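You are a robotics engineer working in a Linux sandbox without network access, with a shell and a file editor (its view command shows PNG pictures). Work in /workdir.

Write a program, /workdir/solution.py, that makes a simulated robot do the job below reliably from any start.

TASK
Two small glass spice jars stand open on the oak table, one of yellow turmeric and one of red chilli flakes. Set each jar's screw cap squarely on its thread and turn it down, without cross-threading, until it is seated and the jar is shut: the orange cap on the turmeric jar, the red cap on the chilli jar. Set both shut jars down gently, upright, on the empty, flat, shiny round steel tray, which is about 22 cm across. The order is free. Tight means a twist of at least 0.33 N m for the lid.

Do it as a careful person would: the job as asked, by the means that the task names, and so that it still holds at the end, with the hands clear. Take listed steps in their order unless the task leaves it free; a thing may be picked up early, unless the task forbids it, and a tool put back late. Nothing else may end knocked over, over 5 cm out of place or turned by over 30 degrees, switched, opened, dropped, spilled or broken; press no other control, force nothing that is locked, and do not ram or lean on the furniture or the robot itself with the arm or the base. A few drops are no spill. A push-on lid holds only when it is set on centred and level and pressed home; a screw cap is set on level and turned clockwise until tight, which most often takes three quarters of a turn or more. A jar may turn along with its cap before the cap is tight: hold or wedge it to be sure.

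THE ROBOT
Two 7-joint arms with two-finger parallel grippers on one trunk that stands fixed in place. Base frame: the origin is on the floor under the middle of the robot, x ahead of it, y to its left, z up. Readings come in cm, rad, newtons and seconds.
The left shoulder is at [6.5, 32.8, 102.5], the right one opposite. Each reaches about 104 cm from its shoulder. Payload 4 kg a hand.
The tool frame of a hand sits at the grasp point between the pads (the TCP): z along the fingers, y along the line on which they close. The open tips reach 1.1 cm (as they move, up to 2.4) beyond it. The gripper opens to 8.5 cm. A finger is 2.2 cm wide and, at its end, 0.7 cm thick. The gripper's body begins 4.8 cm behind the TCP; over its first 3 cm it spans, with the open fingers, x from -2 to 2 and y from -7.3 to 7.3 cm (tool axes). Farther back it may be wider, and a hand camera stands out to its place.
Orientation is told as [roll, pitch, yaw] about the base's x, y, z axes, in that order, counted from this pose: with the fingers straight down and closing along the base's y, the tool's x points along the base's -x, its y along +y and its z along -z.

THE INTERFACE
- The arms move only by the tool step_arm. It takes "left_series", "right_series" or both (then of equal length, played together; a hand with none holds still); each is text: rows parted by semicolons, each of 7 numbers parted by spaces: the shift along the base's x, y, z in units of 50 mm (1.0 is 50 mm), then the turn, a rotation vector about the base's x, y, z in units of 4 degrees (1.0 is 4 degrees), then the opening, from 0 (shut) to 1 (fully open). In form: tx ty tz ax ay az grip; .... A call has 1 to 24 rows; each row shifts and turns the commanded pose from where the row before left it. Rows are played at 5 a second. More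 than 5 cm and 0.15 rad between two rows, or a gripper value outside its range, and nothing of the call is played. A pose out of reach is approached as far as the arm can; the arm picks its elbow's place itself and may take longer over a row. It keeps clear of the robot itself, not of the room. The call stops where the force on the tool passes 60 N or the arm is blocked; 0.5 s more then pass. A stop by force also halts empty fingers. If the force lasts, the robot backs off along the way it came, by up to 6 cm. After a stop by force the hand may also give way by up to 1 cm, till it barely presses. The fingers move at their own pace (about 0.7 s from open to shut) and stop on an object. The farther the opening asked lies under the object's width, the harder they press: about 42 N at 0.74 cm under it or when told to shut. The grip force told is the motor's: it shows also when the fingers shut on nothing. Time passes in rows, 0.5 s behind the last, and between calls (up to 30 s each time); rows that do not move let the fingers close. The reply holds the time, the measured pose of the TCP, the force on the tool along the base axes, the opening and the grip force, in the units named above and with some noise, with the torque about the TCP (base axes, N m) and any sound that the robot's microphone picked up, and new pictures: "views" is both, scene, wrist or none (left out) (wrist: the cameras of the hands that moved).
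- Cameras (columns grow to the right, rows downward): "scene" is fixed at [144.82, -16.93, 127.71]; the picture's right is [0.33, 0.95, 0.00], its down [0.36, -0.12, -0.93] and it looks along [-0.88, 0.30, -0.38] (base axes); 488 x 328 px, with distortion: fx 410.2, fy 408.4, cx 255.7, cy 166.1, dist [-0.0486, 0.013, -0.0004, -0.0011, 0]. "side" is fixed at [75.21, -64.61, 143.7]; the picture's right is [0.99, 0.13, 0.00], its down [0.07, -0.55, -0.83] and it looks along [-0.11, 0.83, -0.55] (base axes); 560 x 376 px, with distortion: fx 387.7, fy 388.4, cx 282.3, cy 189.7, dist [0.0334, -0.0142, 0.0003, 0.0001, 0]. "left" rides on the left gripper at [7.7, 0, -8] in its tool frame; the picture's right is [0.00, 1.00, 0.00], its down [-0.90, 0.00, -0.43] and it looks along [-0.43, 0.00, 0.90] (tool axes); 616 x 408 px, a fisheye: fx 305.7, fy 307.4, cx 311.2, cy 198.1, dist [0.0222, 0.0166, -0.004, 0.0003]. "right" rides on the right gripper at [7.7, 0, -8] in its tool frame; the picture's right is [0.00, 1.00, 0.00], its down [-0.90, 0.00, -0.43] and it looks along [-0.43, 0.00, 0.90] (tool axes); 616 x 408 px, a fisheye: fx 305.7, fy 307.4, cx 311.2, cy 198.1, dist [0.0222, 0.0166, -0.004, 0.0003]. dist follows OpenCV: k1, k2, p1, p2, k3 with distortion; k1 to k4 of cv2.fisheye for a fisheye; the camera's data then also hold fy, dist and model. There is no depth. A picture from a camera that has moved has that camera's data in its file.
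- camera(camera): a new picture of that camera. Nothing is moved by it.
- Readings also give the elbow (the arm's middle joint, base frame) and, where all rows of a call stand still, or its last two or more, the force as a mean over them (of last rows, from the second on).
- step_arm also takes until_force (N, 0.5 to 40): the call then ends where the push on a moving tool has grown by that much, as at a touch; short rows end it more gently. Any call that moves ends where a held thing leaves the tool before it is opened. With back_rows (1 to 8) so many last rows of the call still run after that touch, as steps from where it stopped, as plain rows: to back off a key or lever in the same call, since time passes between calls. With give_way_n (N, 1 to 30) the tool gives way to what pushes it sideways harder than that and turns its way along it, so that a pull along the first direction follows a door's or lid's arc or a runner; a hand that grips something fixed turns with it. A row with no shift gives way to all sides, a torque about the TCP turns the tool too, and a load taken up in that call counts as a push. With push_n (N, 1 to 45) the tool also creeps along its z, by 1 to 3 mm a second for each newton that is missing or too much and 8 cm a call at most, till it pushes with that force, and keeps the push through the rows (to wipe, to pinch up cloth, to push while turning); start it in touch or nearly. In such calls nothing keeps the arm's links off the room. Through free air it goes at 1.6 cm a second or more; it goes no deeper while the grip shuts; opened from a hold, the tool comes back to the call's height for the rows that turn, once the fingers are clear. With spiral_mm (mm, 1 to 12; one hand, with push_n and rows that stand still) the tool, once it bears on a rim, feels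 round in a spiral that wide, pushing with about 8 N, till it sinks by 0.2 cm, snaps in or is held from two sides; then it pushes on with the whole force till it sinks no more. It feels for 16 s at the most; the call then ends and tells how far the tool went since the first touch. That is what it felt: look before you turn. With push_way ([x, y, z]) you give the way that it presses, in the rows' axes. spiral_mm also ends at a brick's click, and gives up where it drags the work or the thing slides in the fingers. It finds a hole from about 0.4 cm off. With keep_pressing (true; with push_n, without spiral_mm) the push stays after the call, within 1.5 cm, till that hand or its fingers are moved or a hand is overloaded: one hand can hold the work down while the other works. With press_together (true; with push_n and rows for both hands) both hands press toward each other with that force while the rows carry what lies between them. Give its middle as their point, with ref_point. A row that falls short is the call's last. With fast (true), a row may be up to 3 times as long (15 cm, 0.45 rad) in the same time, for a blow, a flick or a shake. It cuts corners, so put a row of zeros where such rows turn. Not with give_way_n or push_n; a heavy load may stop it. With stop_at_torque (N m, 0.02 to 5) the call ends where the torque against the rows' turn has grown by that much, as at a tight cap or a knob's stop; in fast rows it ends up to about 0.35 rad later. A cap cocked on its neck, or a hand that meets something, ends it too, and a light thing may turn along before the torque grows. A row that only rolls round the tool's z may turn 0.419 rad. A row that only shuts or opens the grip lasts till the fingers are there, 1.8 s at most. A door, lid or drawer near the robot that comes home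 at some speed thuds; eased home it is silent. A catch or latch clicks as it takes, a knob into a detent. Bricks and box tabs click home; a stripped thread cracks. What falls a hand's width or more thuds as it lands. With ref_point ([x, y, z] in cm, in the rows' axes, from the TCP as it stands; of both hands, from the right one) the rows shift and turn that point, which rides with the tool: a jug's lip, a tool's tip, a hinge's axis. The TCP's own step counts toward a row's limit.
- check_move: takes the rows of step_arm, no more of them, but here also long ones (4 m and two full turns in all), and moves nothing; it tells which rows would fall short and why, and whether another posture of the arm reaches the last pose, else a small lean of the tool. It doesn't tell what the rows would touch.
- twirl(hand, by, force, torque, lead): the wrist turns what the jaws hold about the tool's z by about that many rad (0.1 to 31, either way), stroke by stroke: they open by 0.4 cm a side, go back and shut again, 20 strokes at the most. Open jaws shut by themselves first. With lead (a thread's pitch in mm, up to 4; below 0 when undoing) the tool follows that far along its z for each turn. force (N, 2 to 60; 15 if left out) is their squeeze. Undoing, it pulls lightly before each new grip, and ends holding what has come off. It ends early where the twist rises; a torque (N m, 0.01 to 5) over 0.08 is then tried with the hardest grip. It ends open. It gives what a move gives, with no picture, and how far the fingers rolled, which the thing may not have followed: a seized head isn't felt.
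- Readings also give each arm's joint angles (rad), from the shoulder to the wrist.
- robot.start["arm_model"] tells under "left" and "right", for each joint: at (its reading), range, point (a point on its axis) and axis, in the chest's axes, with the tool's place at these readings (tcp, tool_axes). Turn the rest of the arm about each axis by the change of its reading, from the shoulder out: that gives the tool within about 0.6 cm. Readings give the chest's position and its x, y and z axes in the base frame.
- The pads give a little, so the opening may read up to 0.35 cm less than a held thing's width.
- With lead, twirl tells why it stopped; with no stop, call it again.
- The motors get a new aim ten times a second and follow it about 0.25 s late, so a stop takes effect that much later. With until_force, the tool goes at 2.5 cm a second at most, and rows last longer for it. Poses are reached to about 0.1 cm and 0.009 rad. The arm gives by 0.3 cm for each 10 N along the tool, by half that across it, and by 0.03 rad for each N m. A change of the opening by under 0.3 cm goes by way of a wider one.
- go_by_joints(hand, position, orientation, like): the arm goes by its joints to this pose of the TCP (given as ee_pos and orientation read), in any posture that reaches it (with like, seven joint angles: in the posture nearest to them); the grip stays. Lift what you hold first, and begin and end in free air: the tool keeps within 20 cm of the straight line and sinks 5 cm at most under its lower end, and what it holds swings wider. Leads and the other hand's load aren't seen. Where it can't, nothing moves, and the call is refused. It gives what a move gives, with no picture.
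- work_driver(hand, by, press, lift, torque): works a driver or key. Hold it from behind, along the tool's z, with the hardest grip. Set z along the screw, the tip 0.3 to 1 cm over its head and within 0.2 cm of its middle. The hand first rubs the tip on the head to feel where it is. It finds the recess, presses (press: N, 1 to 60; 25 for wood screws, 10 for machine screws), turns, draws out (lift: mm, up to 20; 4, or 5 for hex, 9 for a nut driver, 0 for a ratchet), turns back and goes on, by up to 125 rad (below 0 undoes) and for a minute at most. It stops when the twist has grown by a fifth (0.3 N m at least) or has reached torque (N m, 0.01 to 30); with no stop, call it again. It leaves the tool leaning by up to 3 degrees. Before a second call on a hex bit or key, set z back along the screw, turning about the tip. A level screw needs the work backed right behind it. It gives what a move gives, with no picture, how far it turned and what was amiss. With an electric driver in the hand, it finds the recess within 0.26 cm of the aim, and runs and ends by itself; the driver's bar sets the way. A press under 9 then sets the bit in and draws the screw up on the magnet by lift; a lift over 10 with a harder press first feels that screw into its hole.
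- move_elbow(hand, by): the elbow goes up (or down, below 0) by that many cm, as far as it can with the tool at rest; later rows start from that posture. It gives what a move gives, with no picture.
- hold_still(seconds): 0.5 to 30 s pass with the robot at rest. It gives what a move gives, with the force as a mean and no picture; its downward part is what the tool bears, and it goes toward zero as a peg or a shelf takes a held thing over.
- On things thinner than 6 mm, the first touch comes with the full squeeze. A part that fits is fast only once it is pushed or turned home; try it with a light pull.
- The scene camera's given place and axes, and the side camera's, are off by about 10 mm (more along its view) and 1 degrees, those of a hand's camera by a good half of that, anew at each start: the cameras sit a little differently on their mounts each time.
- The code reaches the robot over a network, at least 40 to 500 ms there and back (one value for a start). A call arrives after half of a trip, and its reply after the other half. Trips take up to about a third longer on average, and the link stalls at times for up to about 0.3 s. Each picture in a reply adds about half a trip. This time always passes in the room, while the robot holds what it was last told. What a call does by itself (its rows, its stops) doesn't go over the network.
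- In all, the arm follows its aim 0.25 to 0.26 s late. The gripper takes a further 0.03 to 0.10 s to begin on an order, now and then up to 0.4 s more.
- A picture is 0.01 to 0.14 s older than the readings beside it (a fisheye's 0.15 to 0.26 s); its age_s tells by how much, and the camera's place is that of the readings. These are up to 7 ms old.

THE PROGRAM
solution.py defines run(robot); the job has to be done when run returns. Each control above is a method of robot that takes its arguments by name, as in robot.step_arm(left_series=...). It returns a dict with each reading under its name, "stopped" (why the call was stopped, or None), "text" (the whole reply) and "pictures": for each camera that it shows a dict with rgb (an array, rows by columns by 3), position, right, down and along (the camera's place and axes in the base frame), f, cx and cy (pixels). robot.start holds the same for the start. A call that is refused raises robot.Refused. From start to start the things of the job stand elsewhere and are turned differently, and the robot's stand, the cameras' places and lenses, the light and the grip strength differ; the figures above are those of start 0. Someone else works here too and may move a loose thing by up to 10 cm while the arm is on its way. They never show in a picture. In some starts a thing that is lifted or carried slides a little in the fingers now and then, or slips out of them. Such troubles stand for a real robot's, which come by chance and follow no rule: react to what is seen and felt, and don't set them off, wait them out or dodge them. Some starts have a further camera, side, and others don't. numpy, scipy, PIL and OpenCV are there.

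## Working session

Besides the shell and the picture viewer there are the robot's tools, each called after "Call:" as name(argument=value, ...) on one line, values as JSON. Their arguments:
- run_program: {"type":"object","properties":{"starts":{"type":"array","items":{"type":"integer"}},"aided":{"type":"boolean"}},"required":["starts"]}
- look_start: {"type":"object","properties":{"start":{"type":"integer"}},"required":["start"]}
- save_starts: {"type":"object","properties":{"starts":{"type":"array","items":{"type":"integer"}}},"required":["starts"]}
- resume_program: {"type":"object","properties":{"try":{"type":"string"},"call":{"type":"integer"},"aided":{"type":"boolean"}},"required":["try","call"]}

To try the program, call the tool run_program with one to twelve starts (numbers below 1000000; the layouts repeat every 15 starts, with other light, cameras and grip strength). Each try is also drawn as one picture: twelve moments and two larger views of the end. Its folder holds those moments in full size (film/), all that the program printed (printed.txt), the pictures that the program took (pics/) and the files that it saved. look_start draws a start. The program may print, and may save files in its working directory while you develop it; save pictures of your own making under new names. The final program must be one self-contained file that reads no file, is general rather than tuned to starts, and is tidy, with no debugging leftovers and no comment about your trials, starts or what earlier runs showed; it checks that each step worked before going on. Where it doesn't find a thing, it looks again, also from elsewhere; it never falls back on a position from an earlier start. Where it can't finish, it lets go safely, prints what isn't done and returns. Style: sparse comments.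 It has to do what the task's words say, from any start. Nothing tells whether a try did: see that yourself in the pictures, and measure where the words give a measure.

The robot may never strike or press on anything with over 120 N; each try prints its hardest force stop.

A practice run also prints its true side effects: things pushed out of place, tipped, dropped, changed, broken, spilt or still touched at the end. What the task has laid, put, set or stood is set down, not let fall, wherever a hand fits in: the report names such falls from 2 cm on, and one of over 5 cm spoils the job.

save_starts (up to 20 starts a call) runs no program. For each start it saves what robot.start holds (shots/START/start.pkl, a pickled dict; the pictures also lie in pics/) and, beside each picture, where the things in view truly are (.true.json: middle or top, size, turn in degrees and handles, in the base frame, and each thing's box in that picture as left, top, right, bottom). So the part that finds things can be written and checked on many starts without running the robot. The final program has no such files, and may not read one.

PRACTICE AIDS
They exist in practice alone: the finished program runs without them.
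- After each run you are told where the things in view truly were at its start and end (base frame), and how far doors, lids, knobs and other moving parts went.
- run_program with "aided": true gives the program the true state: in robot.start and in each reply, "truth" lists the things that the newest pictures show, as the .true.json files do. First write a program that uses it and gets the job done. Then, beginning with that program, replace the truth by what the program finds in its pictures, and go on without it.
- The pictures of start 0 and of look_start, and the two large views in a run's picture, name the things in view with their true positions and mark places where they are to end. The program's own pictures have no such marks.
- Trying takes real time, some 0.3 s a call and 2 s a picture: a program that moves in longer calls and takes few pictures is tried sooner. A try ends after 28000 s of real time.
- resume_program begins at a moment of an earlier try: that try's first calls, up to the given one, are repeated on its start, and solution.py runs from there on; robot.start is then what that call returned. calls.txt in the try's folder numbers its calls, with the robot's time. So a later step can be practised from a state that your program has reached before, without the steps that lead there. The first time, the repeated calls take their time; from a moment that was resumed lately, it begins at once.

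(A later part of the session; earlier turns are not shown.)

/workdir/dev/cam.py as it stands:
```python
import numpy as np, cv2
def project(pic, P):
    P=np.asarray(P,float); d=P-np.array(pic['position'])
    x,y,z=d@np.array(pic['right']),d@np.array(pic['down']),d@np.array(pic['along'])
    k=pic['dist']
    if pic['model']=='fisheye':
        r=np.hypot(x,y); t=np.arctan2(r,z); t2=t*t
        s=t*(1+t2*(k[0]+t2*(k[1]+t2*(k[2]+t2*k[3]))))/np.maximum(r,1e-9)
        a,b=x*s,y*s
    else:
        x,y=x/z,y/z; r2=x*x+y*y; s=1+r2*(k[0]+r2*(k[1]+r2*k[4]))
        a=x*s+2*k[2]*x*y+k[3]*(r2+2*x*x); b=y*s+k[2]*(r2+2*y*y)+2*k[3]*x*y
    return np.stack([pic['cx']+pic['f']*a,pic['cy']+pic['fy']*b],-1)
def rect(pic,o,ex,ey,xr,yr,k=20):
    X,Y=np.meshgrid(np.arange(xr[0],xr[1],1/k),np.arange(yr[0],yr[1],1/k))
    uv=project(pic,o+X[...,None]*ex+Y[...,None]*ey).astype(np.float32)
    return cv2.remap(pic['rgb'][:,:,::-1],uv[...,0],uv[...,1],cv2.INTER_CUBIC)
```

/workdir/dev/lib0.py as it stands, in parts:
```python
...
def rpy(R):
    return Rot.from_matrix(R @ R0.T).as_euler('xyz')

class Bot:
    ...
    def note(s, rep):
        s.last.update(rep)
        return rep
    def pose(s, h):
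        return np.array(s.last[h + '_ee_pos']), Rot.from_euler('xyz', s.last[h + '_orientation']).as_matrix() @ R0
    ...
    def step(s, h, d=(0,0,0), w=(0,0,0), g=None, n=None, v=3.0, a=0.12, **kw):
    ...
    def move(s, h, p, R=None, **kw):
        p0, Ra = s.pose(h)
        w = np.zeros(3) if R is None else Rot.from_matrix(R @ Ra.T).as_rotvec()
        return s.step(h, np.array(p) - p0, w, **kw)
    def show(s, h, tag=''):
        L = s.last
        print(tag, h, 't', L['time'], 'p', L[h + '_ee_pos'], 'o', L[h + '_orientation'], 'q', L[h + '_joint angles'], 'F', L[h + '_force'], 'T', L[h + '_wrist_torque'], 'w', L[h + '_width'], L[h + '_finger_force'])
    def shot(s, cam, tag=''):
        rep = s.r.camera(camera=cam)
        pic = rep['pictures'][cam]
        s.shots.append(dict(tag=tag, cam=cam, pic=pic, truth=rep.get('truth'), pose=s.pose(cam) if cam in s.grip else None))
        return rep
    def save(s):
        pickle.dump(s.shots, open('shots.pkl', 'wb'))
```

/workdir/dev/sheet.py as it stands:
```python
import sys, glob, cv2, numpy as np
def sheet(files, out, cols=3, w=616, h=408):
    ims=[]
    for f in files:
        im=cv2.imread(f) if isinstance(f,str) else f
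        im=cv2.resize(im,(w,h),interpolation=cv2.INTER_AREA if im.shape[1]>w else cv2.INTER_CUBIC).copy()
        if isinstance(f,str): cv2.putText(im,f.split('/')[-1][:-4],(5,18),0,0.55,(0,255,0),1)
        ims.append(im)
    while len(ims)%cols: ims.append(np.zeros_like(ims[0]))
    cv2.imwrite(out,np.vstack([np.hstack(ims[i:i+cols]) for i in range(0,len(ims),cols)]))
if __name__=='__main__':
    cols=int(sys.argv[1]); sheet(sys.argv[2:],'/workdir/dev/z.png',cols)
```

```bash
cd /workdir; cat > dev/kin.py <<'EOF'
import numpy as np, pickle
from scipy.spatial.transform import Rotation as Rot
np.set_printoptions(precision=3, suppress=True, linewidth=200)
def frame(heading, tilt):
    h, t = np.radians(heading), np.radians(tilt)
    z = np.array([np.sin(t) * np.cos(h), np.sin(t) * np.sin(h), -np.cos(t)])
    x = np.array([np.cos(t) * np.cos(h), np.cos(t) * np.sin(h), np.sin(t)])
    return np.column_stack([x, np.cross(z, x), z])
def rod(a,t):
    K=np.array([[0,-a[2],a[1]],[a[2],0,-a[0]],[-a[1],a[0],0]])
    return np.eye(3)+np.sin(t)*K+(1-np.cos(t))*K@K
class Kin:
    def __init__(s,start,h):
        m=start['arm_model'][h]; c=np.array(start['chest position'])
        s.at=np.array(m['at']); s.rng=np.array(m['range']); s.pt=np.array(m['point'])+c; s.ax=np.array(m['axis']); s.ax/=np.linalg.norm(s.ax,axis=1)[:,None]
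        s.tcp=np.array(m['tcp'])+c; s.R=np.array(m['tool_axes']).T
    def fk(s,q):
        R=np.eye(3); t=np.zeros(3); P=[];A=[]
        for i in range(7):
            P.append(R@s.pt[i]+t); A.append(R@s.ax[i])
            Ri=rod(s.ax[i],q[i]-s.at[i]); t=t+R@(s.pt[i]-Ri@s.pt[i]); R=R@Ri
        return R@s.tcp+t,R@s.R,np.array(P),np.array(A)
    def ik(s,p,R,q,n=60):
        q=np.array(q,float)
        for i in range(n):
            p0,Ra,P,A=s.fk(q)
            e=np.r_[(p-p0)/30,Rot.from_matrix(R@Ra.T).as_rotvec()]
            if np.linalg.norm(e)<1e-3: return q,True
            J=np.vstack([np.cross(A,p0-P).T/30,A.T])
            dq=J.T@np.linalg.solve(J@J.T+1e-3*np.eye(6),e)
            q=np.clip(q+dq*min(1,0.4/np.abs(dq).max()),s.rng[:,0],s.rng[:,1])
        return q,False
if __name__=='__main__':
    d=pickle.load(open('shots/0/start.pkl','rb'))
    for h,q,p in (('left',[2.463, -0.361, 1.848, 2.323, 2.332, 0.965, -2.36],[60.08, 22.16, 111.93]),('right',[0.654, 0.143, 0.264, 2.297, 2.517, 0.661, -2.77],[60.03, -22.07, 112.05]),('left',[2.531, -0.15, 2.304, 1.318, 0.11, 1.723, -0.204],[41.98, 28.0, 117.99])):
        k=Kin(d,h); r=k.fk(q); print(r[0]-p)
        print(k.fk(np.zeros(7))[2], k.fk(np.zeros(7))[3], k.fk(np.zeros(7))[:2])
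    for s in range(20):
        d=pickle.load(open(f'shots/{s}/start.pkl','rb')); print(s,d['left_joint angles'],d['right_joint angles'])
EOF
python3 dev/kin.py
```

```text
[ 0.014 -0.094  0.068]
[[  6.02   33.     89.63 ]
 [  6.022  33.538 102.47 ]
 [  6.018  34.177 123.509]
 [  6.019  33.536 144.548]
 [  6.015  32.901 165.389]
 [  6.017  32.877 175.98 ]
 [  6.011  32.868 192.73 ]] [[ 0.  0. -1.]
 [ 0.  1.  0.]
 [ 0.  0.  1.]
 [-0.  1. -0.]
 [-0.  0.  1.]
 [-0.  1. -0.]
 [-0.  0.  1.]] (array([  6.01 ,  32.868, 206.93 ]), array([[-1.,  0., -0.],
       [-0., -1.,  0.],
       [-0.,  0.,  1.]]))
[ 0.023 -0.089 -0.043]
[[  6.02  -33.     89.63 ]
 [  6.017 -33.541 102.47 ]
 [  6.021 -34.174 123.512]
 [  6.019 -33.532 144.544]
 [  6.018 -32.902 165.383]
 [  6.012 -32.88  175.981]
 [  6.016 -32.866 192.731]] [[ 0.  0.  1.]
 [ 0.  1.  0.]
 [ 0.  0. -1.]
 [ 0.  1. -0.]
 [ 0. -0. -1.]
 [ 0.  1. -0.]
 [ 0. -0. -1.]] (array([  6.014, -32.866, 206.931]), array([[-1.,  0., -0.],
       [-0., -1.,  0.],
       [-0.,  0.,  1.]]))
[-0.033 -0.006  0.01 ]
[[  6.02   33.     89.63 ]
 [  6.022  33.538 102.47 ]
 [  6.018  34.177 123.509]
 [  6.019  33.536 144.548]
 [  6.015  32.901 165.389]
 [  6.017  32.877 175.98 ]
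 [  6.011  32.868 192.73 ]] [[ 0.  0. -1.]
 [ 0.  1.  0.]
 [ 0.  0.  1.]
 [-0.  1. -0.]
 [-0.  0.  1.]
 [-0.  1. -0.]
 [-0.  0.  1.]] (array([  6.01 ,  32.868, 206.93 ]), array([[-1.,  0., -0.],
       [-0., -1.,  0.],
       [-0.,  0.,  1.]]))
0 [1.888, -0.485, 1.429, 1.634, 0.482, 1.581, 2.669] [0.346, 0.396, -0.354, 1.246, 0.134, 1.522, 2.461]
1 [-0.426, 0.086, 0.506, 1.379, -0.042, 1.689, -2.215] [0.641, 0.216, -0.061, 1.185, 0.014, 1.742, 2.443]
2 [-0.986, 0.084, 0.0, 1.431, 0.0, 1.625, -2.155] [0.665, 0.197, -0.007, 1.203, 0.002, 1.742, 2.47]
3 [-0.473, 0.267, -1.072, 1.417, 0.234, 1.593, 2.564] [0.192, 0.346, -0.464, 1.339, 0.154, 1.492, 2.496]
4 [0.038, 0.07, -0.22, 1.339, 0.016, 1.735, 2.887] [0.675, 0.202, -0.005, 1.237, 0.0, 1.702, 2.461]
5 [-1.026, 0.08, 0.002, 1.473, 0.0, 1.588, -2.114] [0.686, 0.213, -0.003, 1.248, 0.0, 1.681, 2.452]
6 [-0.805, 0.436, -1.316, 1.454, 0.421, 1.571, 2.655] [0.634, 0.182, -0.038, 1.318, 0.007, 1.642, 2.47]
7 [-0.976, 0.079, -0.049, 1.513, 0.003, 1.55, -2.215] [0.033, 0.344, -0.663, 1.312, 0.209, 1.555, 2.471]
8 [-0.773, 0.543, -1.47, 1.407, 0.543, 1.658, 2.515] [0.307, 0.393, -0.405, 1.211, 0.152, 1.566, 2.456]
9 [0.154, 0.002, -0.021, 1.511, 0.0, 1.627, 2.967] [0.754, 0.284, 0.002, 1.356, 0.0, 1.501, 2.391]
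10 [0.124, 0.33, -0.545, 1.229, 0.169, 1.627, 2.506] [-0.283, 0.248, -0.859, 1.353, 0.187, 1.623, 2.592]
11 [-0.876, 0.443, -1.365, 1.513, 0.435, 1.536, 2.658] [0.075, 0.325, -0.585, 1.309, 0.176, 1.559, 2.505]
12 [0.501, 0.152, -0.155, 1.236, 0.024, 1.756, 2.491] [0.593, 0.108, -0.005, 1.316, 0.0, 1.717, 2.543]
13 [2.197, -0.499, 1.246, 1.393, 0.497, 1.88, 2.313] [0.602, 0.138, -0.033, 1.379, 0.005, 1.625, 2.508]
14 [0.408, 0.021, -0.117, 1.421, 0.002, 1.7, 2.616] [0.63, 0.162, -0.023, 1.309, 0.003, 1.67, 2.491]
15 [-1.028, 0.431, -1.501, 1.456, 0.431, 1.646, 2.709] [0.719, 0.271, -0.031, 1.339, 0.009, 1.531, 2.393]
16 [2.274, -0.677, 1.168, 1.604, 0.63, 1.791, 2.096] [-0.061, 0.262, -0.634, 1.391, 0.154, 1.538, 2.58]
17 [-0.916, 0.075, 0.086, 1.398, -0.007, 1.67, -2.142] [0.66, 0.185, -0.009, 1.285, 0.002, 1.672, 2.475]
18 [2.292, -0.775, 1.257, 1.468, 0.77, 1.862, 2.267] [-0.07, 0.314, -0.71, 1.431, 0.204, 1.471, 2.505]
19 [2.054, -0.63, 1.337, 1.564, 0.618, 1.712, 2.47] [0.257, 0.372, -0.436, 1.253, 0.154, 1.548, 2.471]
```

```bash
cd /workdir; cat > dev/e2.py <<'EOF'
def run(robot):
    b = Bot(robot)
    b.move('left', [55, 25, 112]); 
    b.move('right', [45, -25, 112]); 
    b.step('left', w=[0, 0, np.pi], a=0.4)
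    b.step('right', w=[0, 0, -np.pi], a=0.4)
    b.move('right', [55, -15, 112], frame(60, 45)); b.show('right')
    b.move('right', [55, 0, 116], frame(90, 100)); b.show('right')
    b.shot('right', 'a'); b.shots[-1]['other'] = b.pose('left')
    b.step('left', w=[0, 0, -np.pi / 2], a=0.4)
    b.shot('right', 'b'); b.shots[-1]['other'] = b.pose('left')
    b.step('left', g=0.46, n=4); b.show('left')
    b.shot('right', 'c'); b.shots[-1]['other'] = b.pose('left')
    b.step('left', w=[0, 0, np.pi], a=0.4); b.show('left')
    b.shot('right', 'd'); b.shots[-1]['other'] = b.pose('left')
    b.step('left', g=0.0, n=4); b.show('left')
    b.shot('right', 'e'); b.shots[-1]['other'] = b.pose('left')
    b.shot('left', 'f')
    b.save()
EOF
cat dev/lib0.py dev/e2.py > solution.py
```

```text
(no output)
```

Call:
run_program(starts=[0], aided=true)

```text
start 0: the program ran to its end; ended at 28 s after 16 calls; force stops 0; side effects: none; picture: runs/004_start0/film.png
truly, at the start (base frame, cm): turmeric jar middle [69.3, 40.6, 90.0], turned 144.0 degrees; chilli jar middle [89.9, 18.3, 90.0], turned 117.0 degrees; masala box lid middle [79.1, -9.8, 85.6], turned 91.0 degrees; lid middle [68.0, 6.0, 85.9], turned -90.0 degrees; lid middle [68.0, 20.0, 85.9], turned -90.0 degrees
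truly, at the end (base frame, cm): turmeric jar middle [69.3, 40.6, 90.0], turned 144.0 degrees; chilli jar middle [89.9, 18.3, 90.0], turned 117.0 degrees; masala box lid middle [79.1, -9.8, 85.6], turned 91.0 degrees; lid middle [68.0, 20.0, 85.9], turned -90.0 degrees; lid middle [68.0, 6.0, 85.9], turned -90.0 degrees
 right t 14.1 p [54.99, -14.99, 112.04] o [0.012, 0.785, -2.084] q [0.789, 0.278, 1.054, 1.723, -1.077, 1.223, 1.641] F [0.4, 0.9, 0.2] T [-0.02, 0.0, 0.02] w 8.49 0.0
 right t 16.9 p [55.04, -0.01, 116.07] o [-3.135, 1.396, 1.579] q [0.258, 0.74, 0.332, 1.686, -1.854, 1.854, 2.356] F [0.4, 0.0, -0.5] T [0.06, 0.0, 0.0] w 8.49 0.0
 left t 21.5 p [54.97, 25.0, 112.0] o [-0.002, 0.002, 1.571] q [2.7, -0.686, 1.836, 1.07, 0.677, 1.798, 0.96] F [-0.7, 0.1, 0.1] T [-0.01, -0.01, 0.01] w 3.89 0.1
 left t 25.5 p [55.0, 24.97, 112.02] o [0.003, -0.004, -1.572] q [2.976, -0.476, 2.623, 1.059, 0.229, 1.655, -1.854] F [-0.5, -0.2, 0.5] T [-0.01, 0.02, 0.02] w 3.89 0.1
 left t 27.8 p [55.0, 24.98, 112.0] o [0.003, -0.001, -1.567] q [2.976, -0.476, 2.623, 1.058, 0.229, 1.656, -1.857] F [0.2, -0.1, 0.5] T [0.0, 0.0, 0.01] w 0.02 33.6
```

```bash
cd /workdir; python3 -c "
import sys; sys.path.insert(0,'dev')
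from cam import *; import pickle
S=pickle.load(open('runs/004_start0/shots.pkl','rb'))
ims=[]
for s,ax in zip([S[0],S[1],S[2],S[4]],[0,1,1,1]):
    p,R=s['other']
    im=rect(s['pic'],p,R[:,ax],R[:,2],(-12,12),(-24,4),20)
    im=(255*(im/255.)**0.6).astype(np.uint8)
    for x in range(-12,12,2):
        cv2.line(im,((x+12)*20,0),((x+12)*20,560),(0,255,0) if x==0 else (255,200,0),1); cv2.putText(im,str(x),((x+12)*20+2,555),0,0.4,(0,0,255))
    for y in range(-24,4,2):
        cv2.line(im,(0,(y+24)*20),(480,(y+24)*20),(0,255,0) if y==0 else (255,200,0),1); cv2.putText(im,str(y),(2,(y+24)*20-2),0,0.4,(0,0,255))
    ims.append(im)
cv2.imwrite('dev/z.png',np.hstack(ims))
"
```

```text
(no output)
```

View /workdir/dev/z.png

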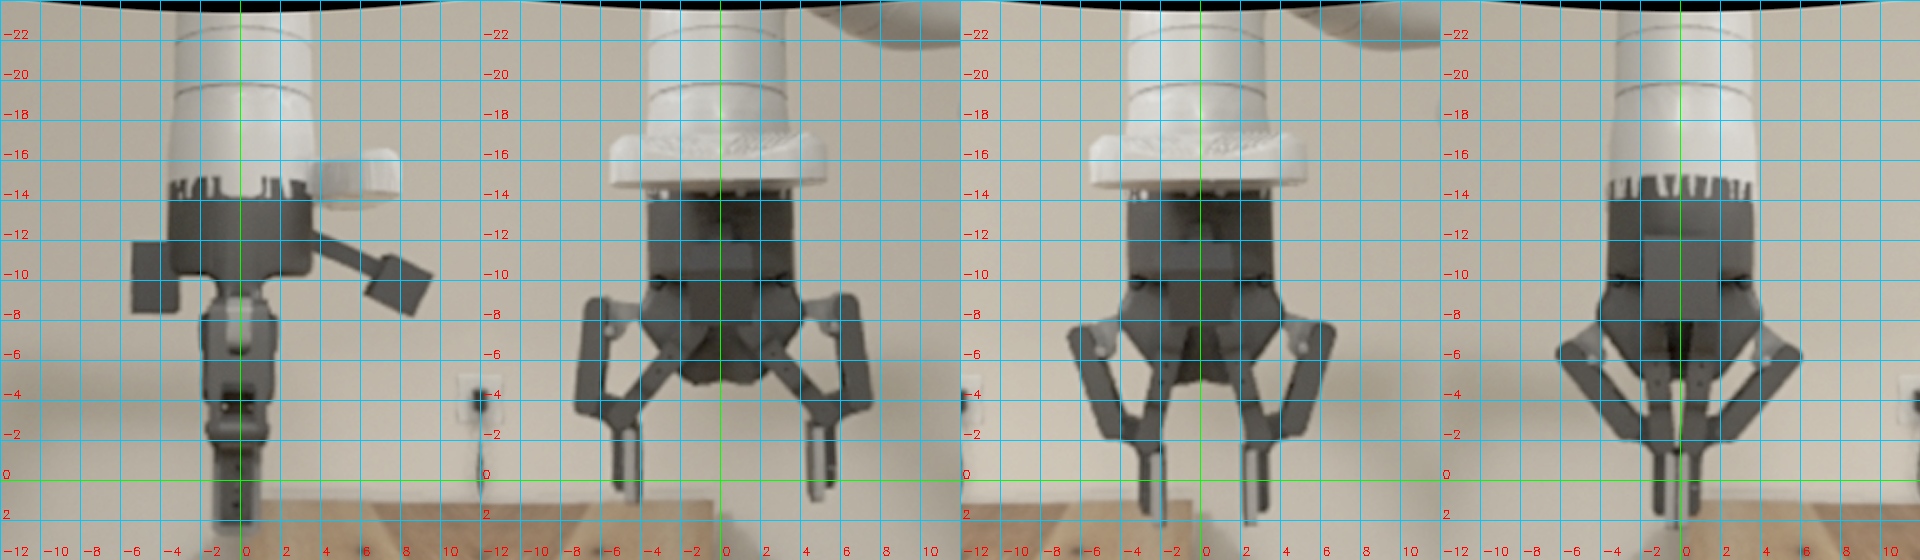

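```bash
cd /workdir; sed -n '1,/^if __name__/p' dev/kin.py | grep -v '^if __name__' > dev/kin0.py; cat > dev/e3.py <<'EOF'
def truth(b, name, near=None):
    rep = b.r.camera(camera='side')
    c = [t for t in rep['truth'] if t['name'] == name]
    print('   truth', [(t['name'], t['centre'], t['yaw'], t['tilt']) for t in rep['truth'] if 'jar' in t['name'] or t['name'] == 'lid'])
    if near is not None: c.sort(key=lambda t: np.linalg.norm(np.array(t['centre'][:2]) - near[:2]))
    return np.array(c[0]['centre']) if c else None

def joints(b, h, p, R):
    k = Kin(b.r.start, h)
    sh = k.pt[1]
    a = np.arctan2(p[1] - 31 * R[1, 2] - sh[1], p[0] - 31 * R[0, 2] - sh[0])
    q0 = np.array([a * (1 if h == 'right' else -1), 0.5, 0, 1.5, 0, 1.2 if R[2, 2] < -0.7 else -0.7, 0])
    q, ok = k.ik(np.array(p, float), R, q0)
    print('ik', q, ok)
    rep = b.note(b.r.go_by_joints(hand=h, position=list(map(float, p)), orientation=list(rpy(R)), like=list(q)))
    b.show(h, 'joints')

def run(robot):
    b = Bot(robot)
    jar = truth(b, 'chilli jar'); cap = truth(b, 'lid', np.array([63, 6]))
    joints(b, 'left', [50, 33, 115], frame(0, 0))
    R = frame(35, 70)
    g = np.array([jar[0], jar[1], 90.0]) - 0.5 * R[:, 2]
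    joints(b, 'right', g - 10 * R[:, 2] + [0, 0, 10], R)
    b.shot('right')
    b.move('right', g - 8 * R[:, 2], R); b.show('right')
    b.shot('right')
    b.move('right', g, R, v=1.5); b.show('right')
    b.shot('right')
    print(b.step('right', g=0.0, n=1)['text'])
    b.shot('right')
    b.step('right', [0, 0, 1.5]); b.show('right')
    spot = np.array([66, 13.0])
    b.step('right', [*(spot - jar[:2]), 0]); b.show('right')
    print(b.step('right', [0, 0, -2.0], n=8, until_force=3)['text'])
    jar = truth(b, 'chilli jar')
    b.shot('right')
    cap = truth(b, 'lid', np.array([63, 20]))
    b.save()
EOF
cat dev/lib0.py dev/kin0.py dev/e3.py > solution.py
```

```text
(no output)
```

Call:
run_program(starts=[4], aided=true)

```text
start 4: the program ran to its end; ended at 29 s after 17 calls; force stops 0; side effects: spice jar is still touched; picture: runs/005_start4/film.png
truly, at the start (base frame, cm): turmeric jar middle [59.6, 34.0, 90.0], turned 11.0 degrees; chilli jar middle [76.8, 12.9, 90.0], turned -168.0 degrees; masala box lid middle [65.1, -19.0, 85.6], turned -164.0 degrees; lid middle [63.0, 20.0, 85.9], turned -90.0 degrees; lid middle [63.0, 6.0, 85.9], turned -90.0 degrees
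truly, at the end (base frame, cm): turmeric jar middle [59.6, 34.0, 90.0], turned 11.0 degrees; chilli jar middle [66.0, 13.0, 90.0], turned -168.0 degrees; masala box lid middle [65.1, -19.0, 85.6], turned -164.0 degrees; lid middle [63.0, 6.0, 85.9], turned -90.0 degrees; lid middle [63.0, 20.0, 85.9], turned -90.0 degrees; steel spice spoon middle [100.6, 6.1, 85.6], turned -126.0 degrees; long dried red chilli middle [93.9, -11.5, 85.5], turned -90.0 degrees; boiled round knobbed arbi middle [102.5, 19.2, 88.4]; leaf-shaped steel bowl middle [103.0, 19.7, 87.6], turned -90.0 degrees; boiled pear-shaped arbi middle [104.1, 16.8, 86.7]; boiled oval cream arbi middle [105.3, 23.4, 87.1]; red chilli powder cup middle [89.0, 48.3, 86.8], turned -90.0 degrees
7, 0.23]
left_wrist_torque: [-0.04, -0.01, 0.0]
left_width: 8.52
left_finger_force: 0.0
left_joint angles: [0.009, 0.307, 0.017, 1.157, -0.005, 1.679, 0.007]
left_elbow: [18.69, 33.17, 142.68]
right_ee_pos: [76.39, 12.6, 90.22]
right_orientation: [-0.014, 1.222, -2.545]
right_force: [0.7, -0.1, 0.5]
right_mean force: [0.0, -0.14, 0.29]
right_wrist_torque: [-0.02, 0.01, 0.0]
right_width: 4.24
right_finger_force: 27.9
right_joint angles: [0.536, 0.995, -0.03, 1.475, 0.096, -0.55, -0.042]
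right_elbow: [36.58, -15.71, 125.55]
right joints allow a turn about the tool's z of: [6.109, -6.109]
chest position: [0.01, 0.01, 102.47]
chest axes: [[1.0, 0.0, 0.0], [0.0, 1.0, 0.0], [0.0, 0.0, 1.0]]
 right t 24.1 p [76.39, 12.63, 91.79] o [-0.014, 1.219, -2.543] q [0.534, 0.965, -0.033, 1.477, 0.098, -0.52, -0.044] F [-0.3, -0.4, -1.5] T [-0.05, 0.0, -0.01] w 4.24 27.7
 right t 26.2 p [65.7, 12.76, 91.53] o [-0.014, 1.219, -2.543] q [0.707, 0.855, 0.047, 1.812, -0.07, -0.744, -0.009] F [0.4, -0.4, -2.4] T [0.03, -0.02, -0.01] w 4.24 27.3
STOP right stopped in row 8 (right hand): the force on the tool changed by as much as was asked; the commanded pose now lies on the row's line, as far along as the tool got
time: 28.4
left_ee_pos: [49.96, 32.96, 114.99]
left_orientation: [0.0, 0.0, -3.141]
left_force: [-0.6, 0.6, 0.5]
left_wrist_torque: [0.04, 0.01, 0.02]
left_width: 8.52
left_finger_force: 0.0
left_joint angles: [0.009, 0.307, 0.017, 1.157, -0.005, 1.679, 0.007]
left_elbow: [18.69, 33.17, 142.68]
right_ee_pos: [65.59, 12.72, 90.22]
right_orientation: [-0.014, 1.221, -2.543]
right_force: [0.8, 1.2, -0.1]
right_wrist_torque: [-0.04, -0.02, 0.02]
right_width: 4.24
right_finger_force: 27.4
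right_joint angles: [0.707, 0.881, 0.045, 1.813, -0.072, -0.773, -0.009]
right_elbow: [31.14, -12.18, 129.15]
right joints allow a turn about the tool's z of: [5.585, -5.76]
chest position: [0.01, 0.01, 102.47]
chest axes: [[1.0, 0.0, 0.0], [0.0, 1.0, 0.0], [0.0, 0.0, 1.0]]
stopped in row 8 (right hand): the force on the tool changed by as much as was asked; the commanded pose now lies on the row's line, as far along as the tool got
   truth [('turmeric jar', [59.6, 34.0, 90.0], 11.0, 0), ('chilli jar', [66.0, 13.0, 90.0], -168.0, 0), ('lid', [63.0, 6.0, 85.9], -90.0, 0), ('lid', [63.0, 20.0, 85.9], -90.0, 0)]
   truth [('turmeric jar', [59.6, 34.0, 90.0], 11.0, 0), ('chilli jar', [66.0, 13.0, 90.0], -168.0, 0), ('lid', [63.0, 6.0, 85.9], -90.0, 0), ('lid', [63.0, 20.0, 85.9], -90.0, 0)]
```

```bash
cd /workdir; head -12 runs/005_start4/printed.txt | cut -c1-230;  python3 dev/sheet.py 3 $(ls runs/005_start4/pics/*right.png | grep -v 000_) $(ls runs/005_start4/pics/*side.png | tail -1)
```

```text
   truth [('turmeric jar', [59.6, 34.0, 90.0], 11.0, 0), ('chilli jar', [76.8, 12.9, 90.0], -168.0, 0), ('lid', [63.0, 20.0, 85.9], -90.0, 0), ('lid', [63.0, 6.0, 85.9], -90.0, 0)]
   truth [('turmeric jar', [59.6, 34.0, 90.0], 11.0, 0), ('chilli jar', [76.8, 12.9, 90.0], -168.0, 0), ('lid', [63.0, 20.0, 85.9], -90.0, 0), ('lid', [63.0, 6.0, 85.9], -90.0, 0)]
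ik [ 0.002  0.307  0.008  1.156 -0.002  1.678  0.005] True
joints left t 9.2 p [49.96, 32.97, 114.98] o [0.0, -0.002, -3.141] q [0.009, 0.307, 0.017, 1.157, -0.005, 1.679, 0.007] F [0.1, 1.0, -0.2] T [-0.02, -0.03, -0.02] w 8.52 0.0
ik [ 0.514  0.606 -0.04   1.781  0.115 -0.468 -0.059] True
joints right t 17.2 p [68.69, 7.27, 103.56] o [-0.001, 1.216, -2.531] q [0.513, 0.606, -0.042, 1.778, 0.119, -0.459, -0.061] F [0.1, -0.1, -0.6] T [0.02, 0.01, 0.0] w 8.54 0.0
 right t 18.7 p [70.32, 8.33, 92.96] o [0.005, 1.229, -2.524] q [0.529, 0.845, -0.023, 1.766, 0.091, -0.696, -0.03] F [-1.3, 0.4, 1.4] T [-0.06, 0.06, 0.01] w 8.54 0.1
 right t 20.5 p [76.35, 12.71, 90.17] o [0.004, 1.225, -2.525] q [0.541, 0.998, -0.024, 1.477, 0.091, -0.557, -0.037] F [0.5, -0.2, -0.9] T [-0.01, -0.02, -0.01] w 8.54 0.1
time: 22.5
left_ee_pos: [49.96, 32.96, 114.99]
left_orientation: [0.0, 0.0, -3.141]
left_force: [0.3, -0.5, -1.5]
```

View /workdir/dev/z.png

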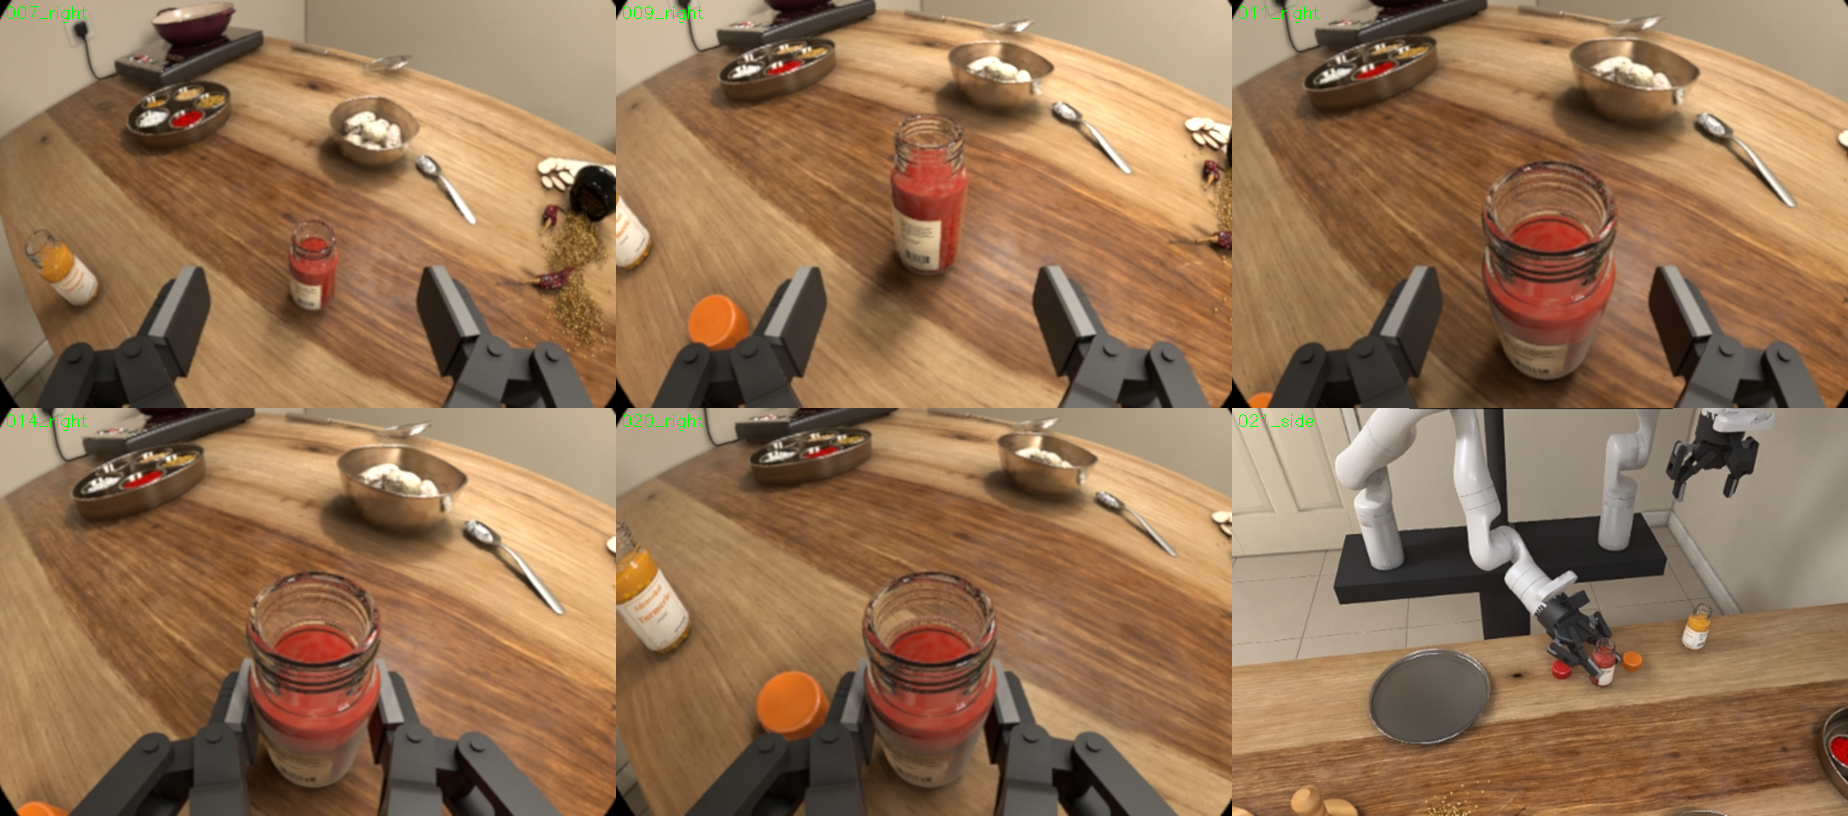

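```bash
cd /workdir; sed -n '1,/^def run/p' dev/e3.py | grep -v '^def run' > dev/h3.py; cat > dev/e4.py <<'EOF'
def run(robot):
    b = Bot(robot)
    jar = truth(b, 'chilli jar'); cap = truth(b, 'lid', np.array([63, 6]))
    joints(b, 'left', [cap[0], cap[1], 108], frame(-25, 0))
    b.shot('left')
    b.step('left', g=0.7, n=1)
    b.move('left', [cap[0], cap[1], 93], frame(-25, 0)); b.shot('left')
    b.move('left', [cap[0], cap[1], 87.6], frame(-25, 0)); b.show('left'); b.shot('left')
    b.step('left', g=0, n=1); b.show('left'); b.shot('left')
    b.step('left', [0, 0, 12]); b.show('left')
    b.move('left', [62, 28, 105], frame(-25, 0)); b.shot('left')
    R = frame(35, 70)
    g = np.array([jar[0], jar[1], 89.8]) - 0.5 * R[:, 2]
    joints(b, 'right', g - 10 * R[:, 2] + [0, 0, 10], R)
    b.move('right', g - 8 * R[:, 2], R); b.show('right')
    b.move('right', g, R, v=1.5); b.show('right')
    b.step('right', g=0.0, n=1)
    b.step('right', [0, 0, 1.5]); b.show('right')
    spot = np.array([65, 12.0])
    b.step('right', [*(spot - jar[:2]), 0]); b.show('right')
    b.step('right', [0, 0, -2.0], n=8, until_force=3)
    jar = truth(b, 'chilli jar')
    b.move('left', [jar[0], jar[1], 105], frame(-55 + 90, 0)); b.show('left')
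    b.shot('right'); b.shot('left')
    b.move('left', [jar[0], jar[1], 99], frame(-55 + 90, 0)); b.show('left')
    b.shot('right'); b.shot('left')
    b.save()
EOF
cat dev/lib0.py dev/kin0.py dev/h3.py dev/e4.py > solution.py
```

```text
(no output)
```

Call:
run_program(starts=[4], aided=true)

```text
start 4: the program ran to its end; ended at 42 s after 28 calls; force stops 0; side effects: spice jar is still touched; spice jar/cap is still touched; picture: runs/006_start4/film.png
truly, at the start (base frame, cm): turmeric jar middle [59.6, 34.0, 90.0], turned 11.0 degrees; chilli jar middle [76.8, 12.9, 90.0], turned -168.0 degrees; masala box lid middle [65.1, -19.0, 85.6], turned -164.0 degrees; lid middle [63.0, 20.0, 85.9], turned -90.0 degrees; lid middle [63.0, 6.0, 85.9], turned -90.0 degrees
truly, at the end (base frame, cm): turmeric jar middle [59.6, 34.0, 90.0], turned 11.0 degrees; chilli jar middle [65.0, 11.9, 90.0], turned -168.0 degrees; masala box lid middle [65.1, -19.0, 85.6], turned -164.0 degrees; lid middle [64.9, 11.8, 97.6], turned -30.0 degrees; lid middle [63.0, 20.0, 85.9], turned -90.0 degrees; long dried red chilli middle [93.9, -11.5, 85.5], turned -90.0 degrees; steel spice spoon middle [100.6, 6.1, 85.6], turned -126.0 degrees; leaf-shaped steel bowl middle [103.0, 19.7, 87.6], turned -90.0 degrees; boiled oval cream arbi middle [105.3, 23.4, 87.1]; red chilli powder cup middle [89.0, 48.3, 86.8], turned -90.0 degrees
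 truth [('turmeric jar', [59.6, 34.0, 90.0], 11.0, 0), ('chilli jar', [76.8, 12.9, 90.0], -168.0, 0), ('lid', [63.0, 20.0, 85.9], -90.0, 0), ('lid', [63.0, 6.0, 85.9], -90.0, 0)]
ik [ 0.445  0.928  0.03   0.276 -0.025  1.938  0.   ] True
joints left t 9.2 p [63.04, 5.97, 107.95] o [0.002, -0.002, 2.702] q [0.45, 0.934, 0.08, 0.264, -0.072, 1.946, 0.012] F [0.1, 1.0, -0.2] T [-0.02, -0.03, -0.02] w 8.52 0.0
 left t 13.1 p [63.14, 6.01, 87.51] o [0.001, 0.002, 2.708] q [0.449, 0.911, 0.023, 0.977, -0.021, 1.251, 0.005] F [0.2, 0.2, 0.7] T [-0.04, -0.01, 0.02] w 5.9 0.1
 left t 14.9 p [63.12, 6.0, 87.5] o [-0.005, 0.002, 2.71] q [0.452, 0.911, 0.026, 0.977, -0.017, 1.251, 0.0] F [0.2, -0.2, 0.4] T [-0.01, 0.04, -0.04] w 3.92 27.5
 left t 16.3 p [63.09, 6.02, 99.36] o [-0.005, 0.002, 2.71] q [0.45, 0.852, 0.026, 0.714, -0.016, 1.574, -0.002] F [0.5, 0.4, -0.6] T [0.01, 0.01, 0.0] w 3.92 27.6
ik [ 0.515  0.61  -0.04   1.783  0.114 -0.474 -0.058] True
joints right t 26.6 p [68.7, 7.25, 103.38] o [0.0, 1.222, -2.531] q [0.506, 0.611, -0.052, 1.782, 0.105, -0.471, -0.044] F [0.1, 0.4, -0.2] T [0.02, 0.02, 0.01] w 8.54 0.0
 right t 27.9 p [70.27, 8.47, 92.61] o [0.0, 1.224, -2.529] q [0.539, 0.848, -0.01, 1.765, 0.093, -0.695, -0.04] F [0.4, 0.5, 0.6] T [-0.03, 0.03, 0.03] w 8.54 0.1
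 right t 29.8 p [76.47, 12.49, 89.88] o [0.0, 1.22, -2.529] q [0.541, 1.0, -0.016, 1.475, 0.101, -0.555, -0.052] F [-0.5, -0.3, 0.6] T [0.0, 0.01, 0.01] w 8.54 0.0
 right t 33.2 p [76.37, 12.53, 91.68] o [0.002, 1.22, -2.529] q [0.541, 0.967, -0.019, 1.478, 0.101, -0.525, -0.052] F [0.2, 0.6, -2.3] T [-0.01, 0.01, -0.04] w 4.23 28.2
 right t 35.4 p [64.44, 11.77, 91.44] o [0.002, 1.221, -2.527] q [0.691, 0.84, 0.019, 1.868, -0.082, -0.787, 0.023] F [-0.1, -0.2, -2.0] T [-0.01, 0.0, -0.04] w 4.23 27.8
STOP right stopped in row 8 (right hand): the force on the tool changed by as much as was asked; the commanded pose now lies on the row's line, as far along as the tool got
   truth [('turmeric jar', [59.6, 34.0, 90.0], 11.0, 0), ('chilli jar', [65.0, 12.0, 90.0], -168.0, 0), ('lid', [61.8, 28.0, 103.6], -90.0, 0), ('lid', [63.0, 20.0, 85.9], -90.0, 0)]
 left t 40.2 p [64.98, 11.91, 104.91] o [-0.003, -0.003, -2.533] q [0.394, 0.859, 0.213, 0.527, -0.164, 1.77, -0.894] F [0.0, 0.5, -0.1] T [0.04, -0.04, 0.03] w 3.92 27.5
 left t 41.4 p [65.01, 11.91, 99.15] o [0.005, 0.002, -2.534] q [0.414, 0.829, 0.209, 0.771, -0.155, 1.546, -0.876] F [-0.1, 0.7, 0.3] T [-0.02, -0.03, -0.02] w 3.92 27.2
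```

```bash
cd /workdir; python3 dev/sheet.py 3 $(ls runs/006_start4/pics/*{left,right}.png | sort | grep -v 000_) $(ls runs/006_start4/pics/*side.png | tail -1); ls runs/006_start4/film; tail -3 runs/006_start4/calls.txt
```

```text
00_0s.png
01_9s.png
02_9s.png
03_15s.png
04_15s.png
05_27s.png
06_27s.png
07_32s.png
08_32s.png
09_38s.png
10_38s.png
11_42s.png
26 41.4 s step_arm
27 41.4 s camera
28 41.5 s camera
```

View /workdir/dev/z.png

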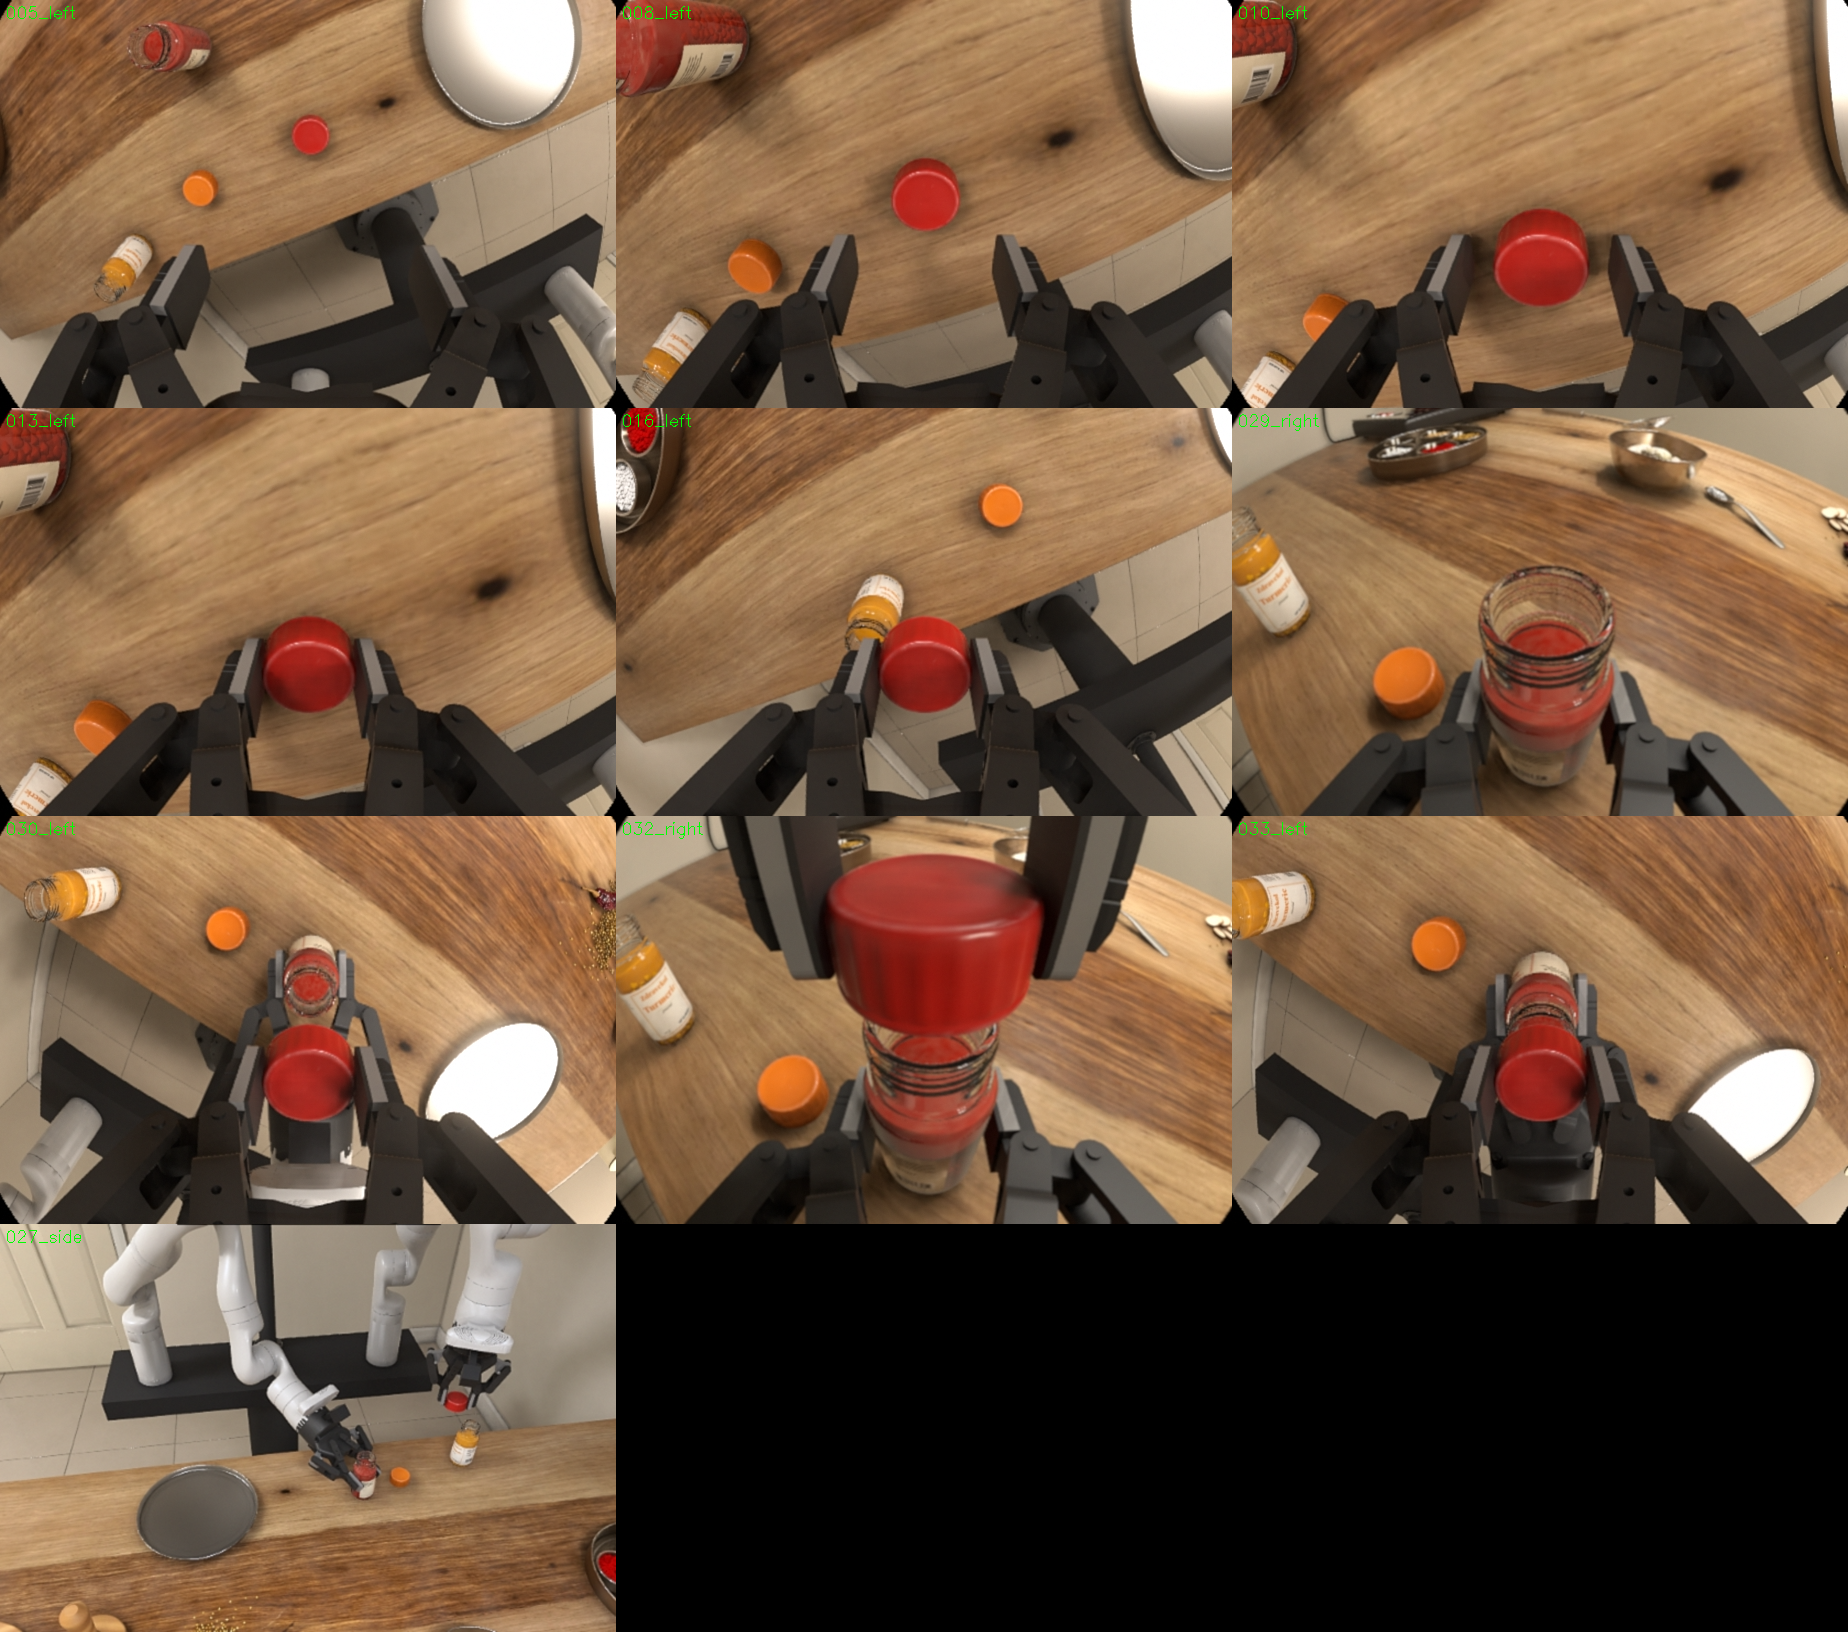

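```bash
cd /workdir; cat > dev/e5.py <<'EOF'
def brief(b, tag):
    L = b.last
    print(tag, 't', L['time'], 'Lp', L['left_ee_pos'], 'o', L['left_orientation'], 'F', L.get('left_mean force'), L['left_force'], 'T', L['left_wrist_torque'], 'w', L['left_width'], '| R', L['right_ee_pos'], L['right_force'], L['right_wrist_torque'], [l for l in L['text'].split('\n') if 'sound' in l or 'heard' in l])

def run(robot):
    b = Bot(robot)
    b.note(robot.hold_still(seconds=0.5))
    b.grip = {'left': 0, 'right': 0}
    brief(b, 'start')
    b.step('left', [0, 0, -5], n=20, until_force=4); brief(b, 'down'); truth(b, 'lid')
    b.shot('right')
    b.step('left', w=[0, 0, 0.6], n=4, push_n=4); brief(b, 'ccw'); truth(b, 'lid')
    for i in range(8):
        for j in range(3):
            rep = b.step('left', w=[0, 0, -0.4], n=3, push_n=4, stop_at_torque=0.45); brief(b, 'cw%d' % i)
            if rep['stopped']: break
        truth(b, 'lid')
        if i % 2 == 0: b.shot('right')
        if rep['stopped']:
            print(rep['text']); break
        b.step('left', g=0.58, n=1); brief(b, 'open')
        b.step('left', w=[0, 0, 1.2], a=0.3); brief(b, 'back')
        b.step('left', g=0., n=1); brief(b, 'shut')
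    b.shot('right')
    b.save()
EOF
cat dev/lib0.py dev/kin0.py dev/h3.py dev/e5.py > solution.py
```

```text
(no output)
```

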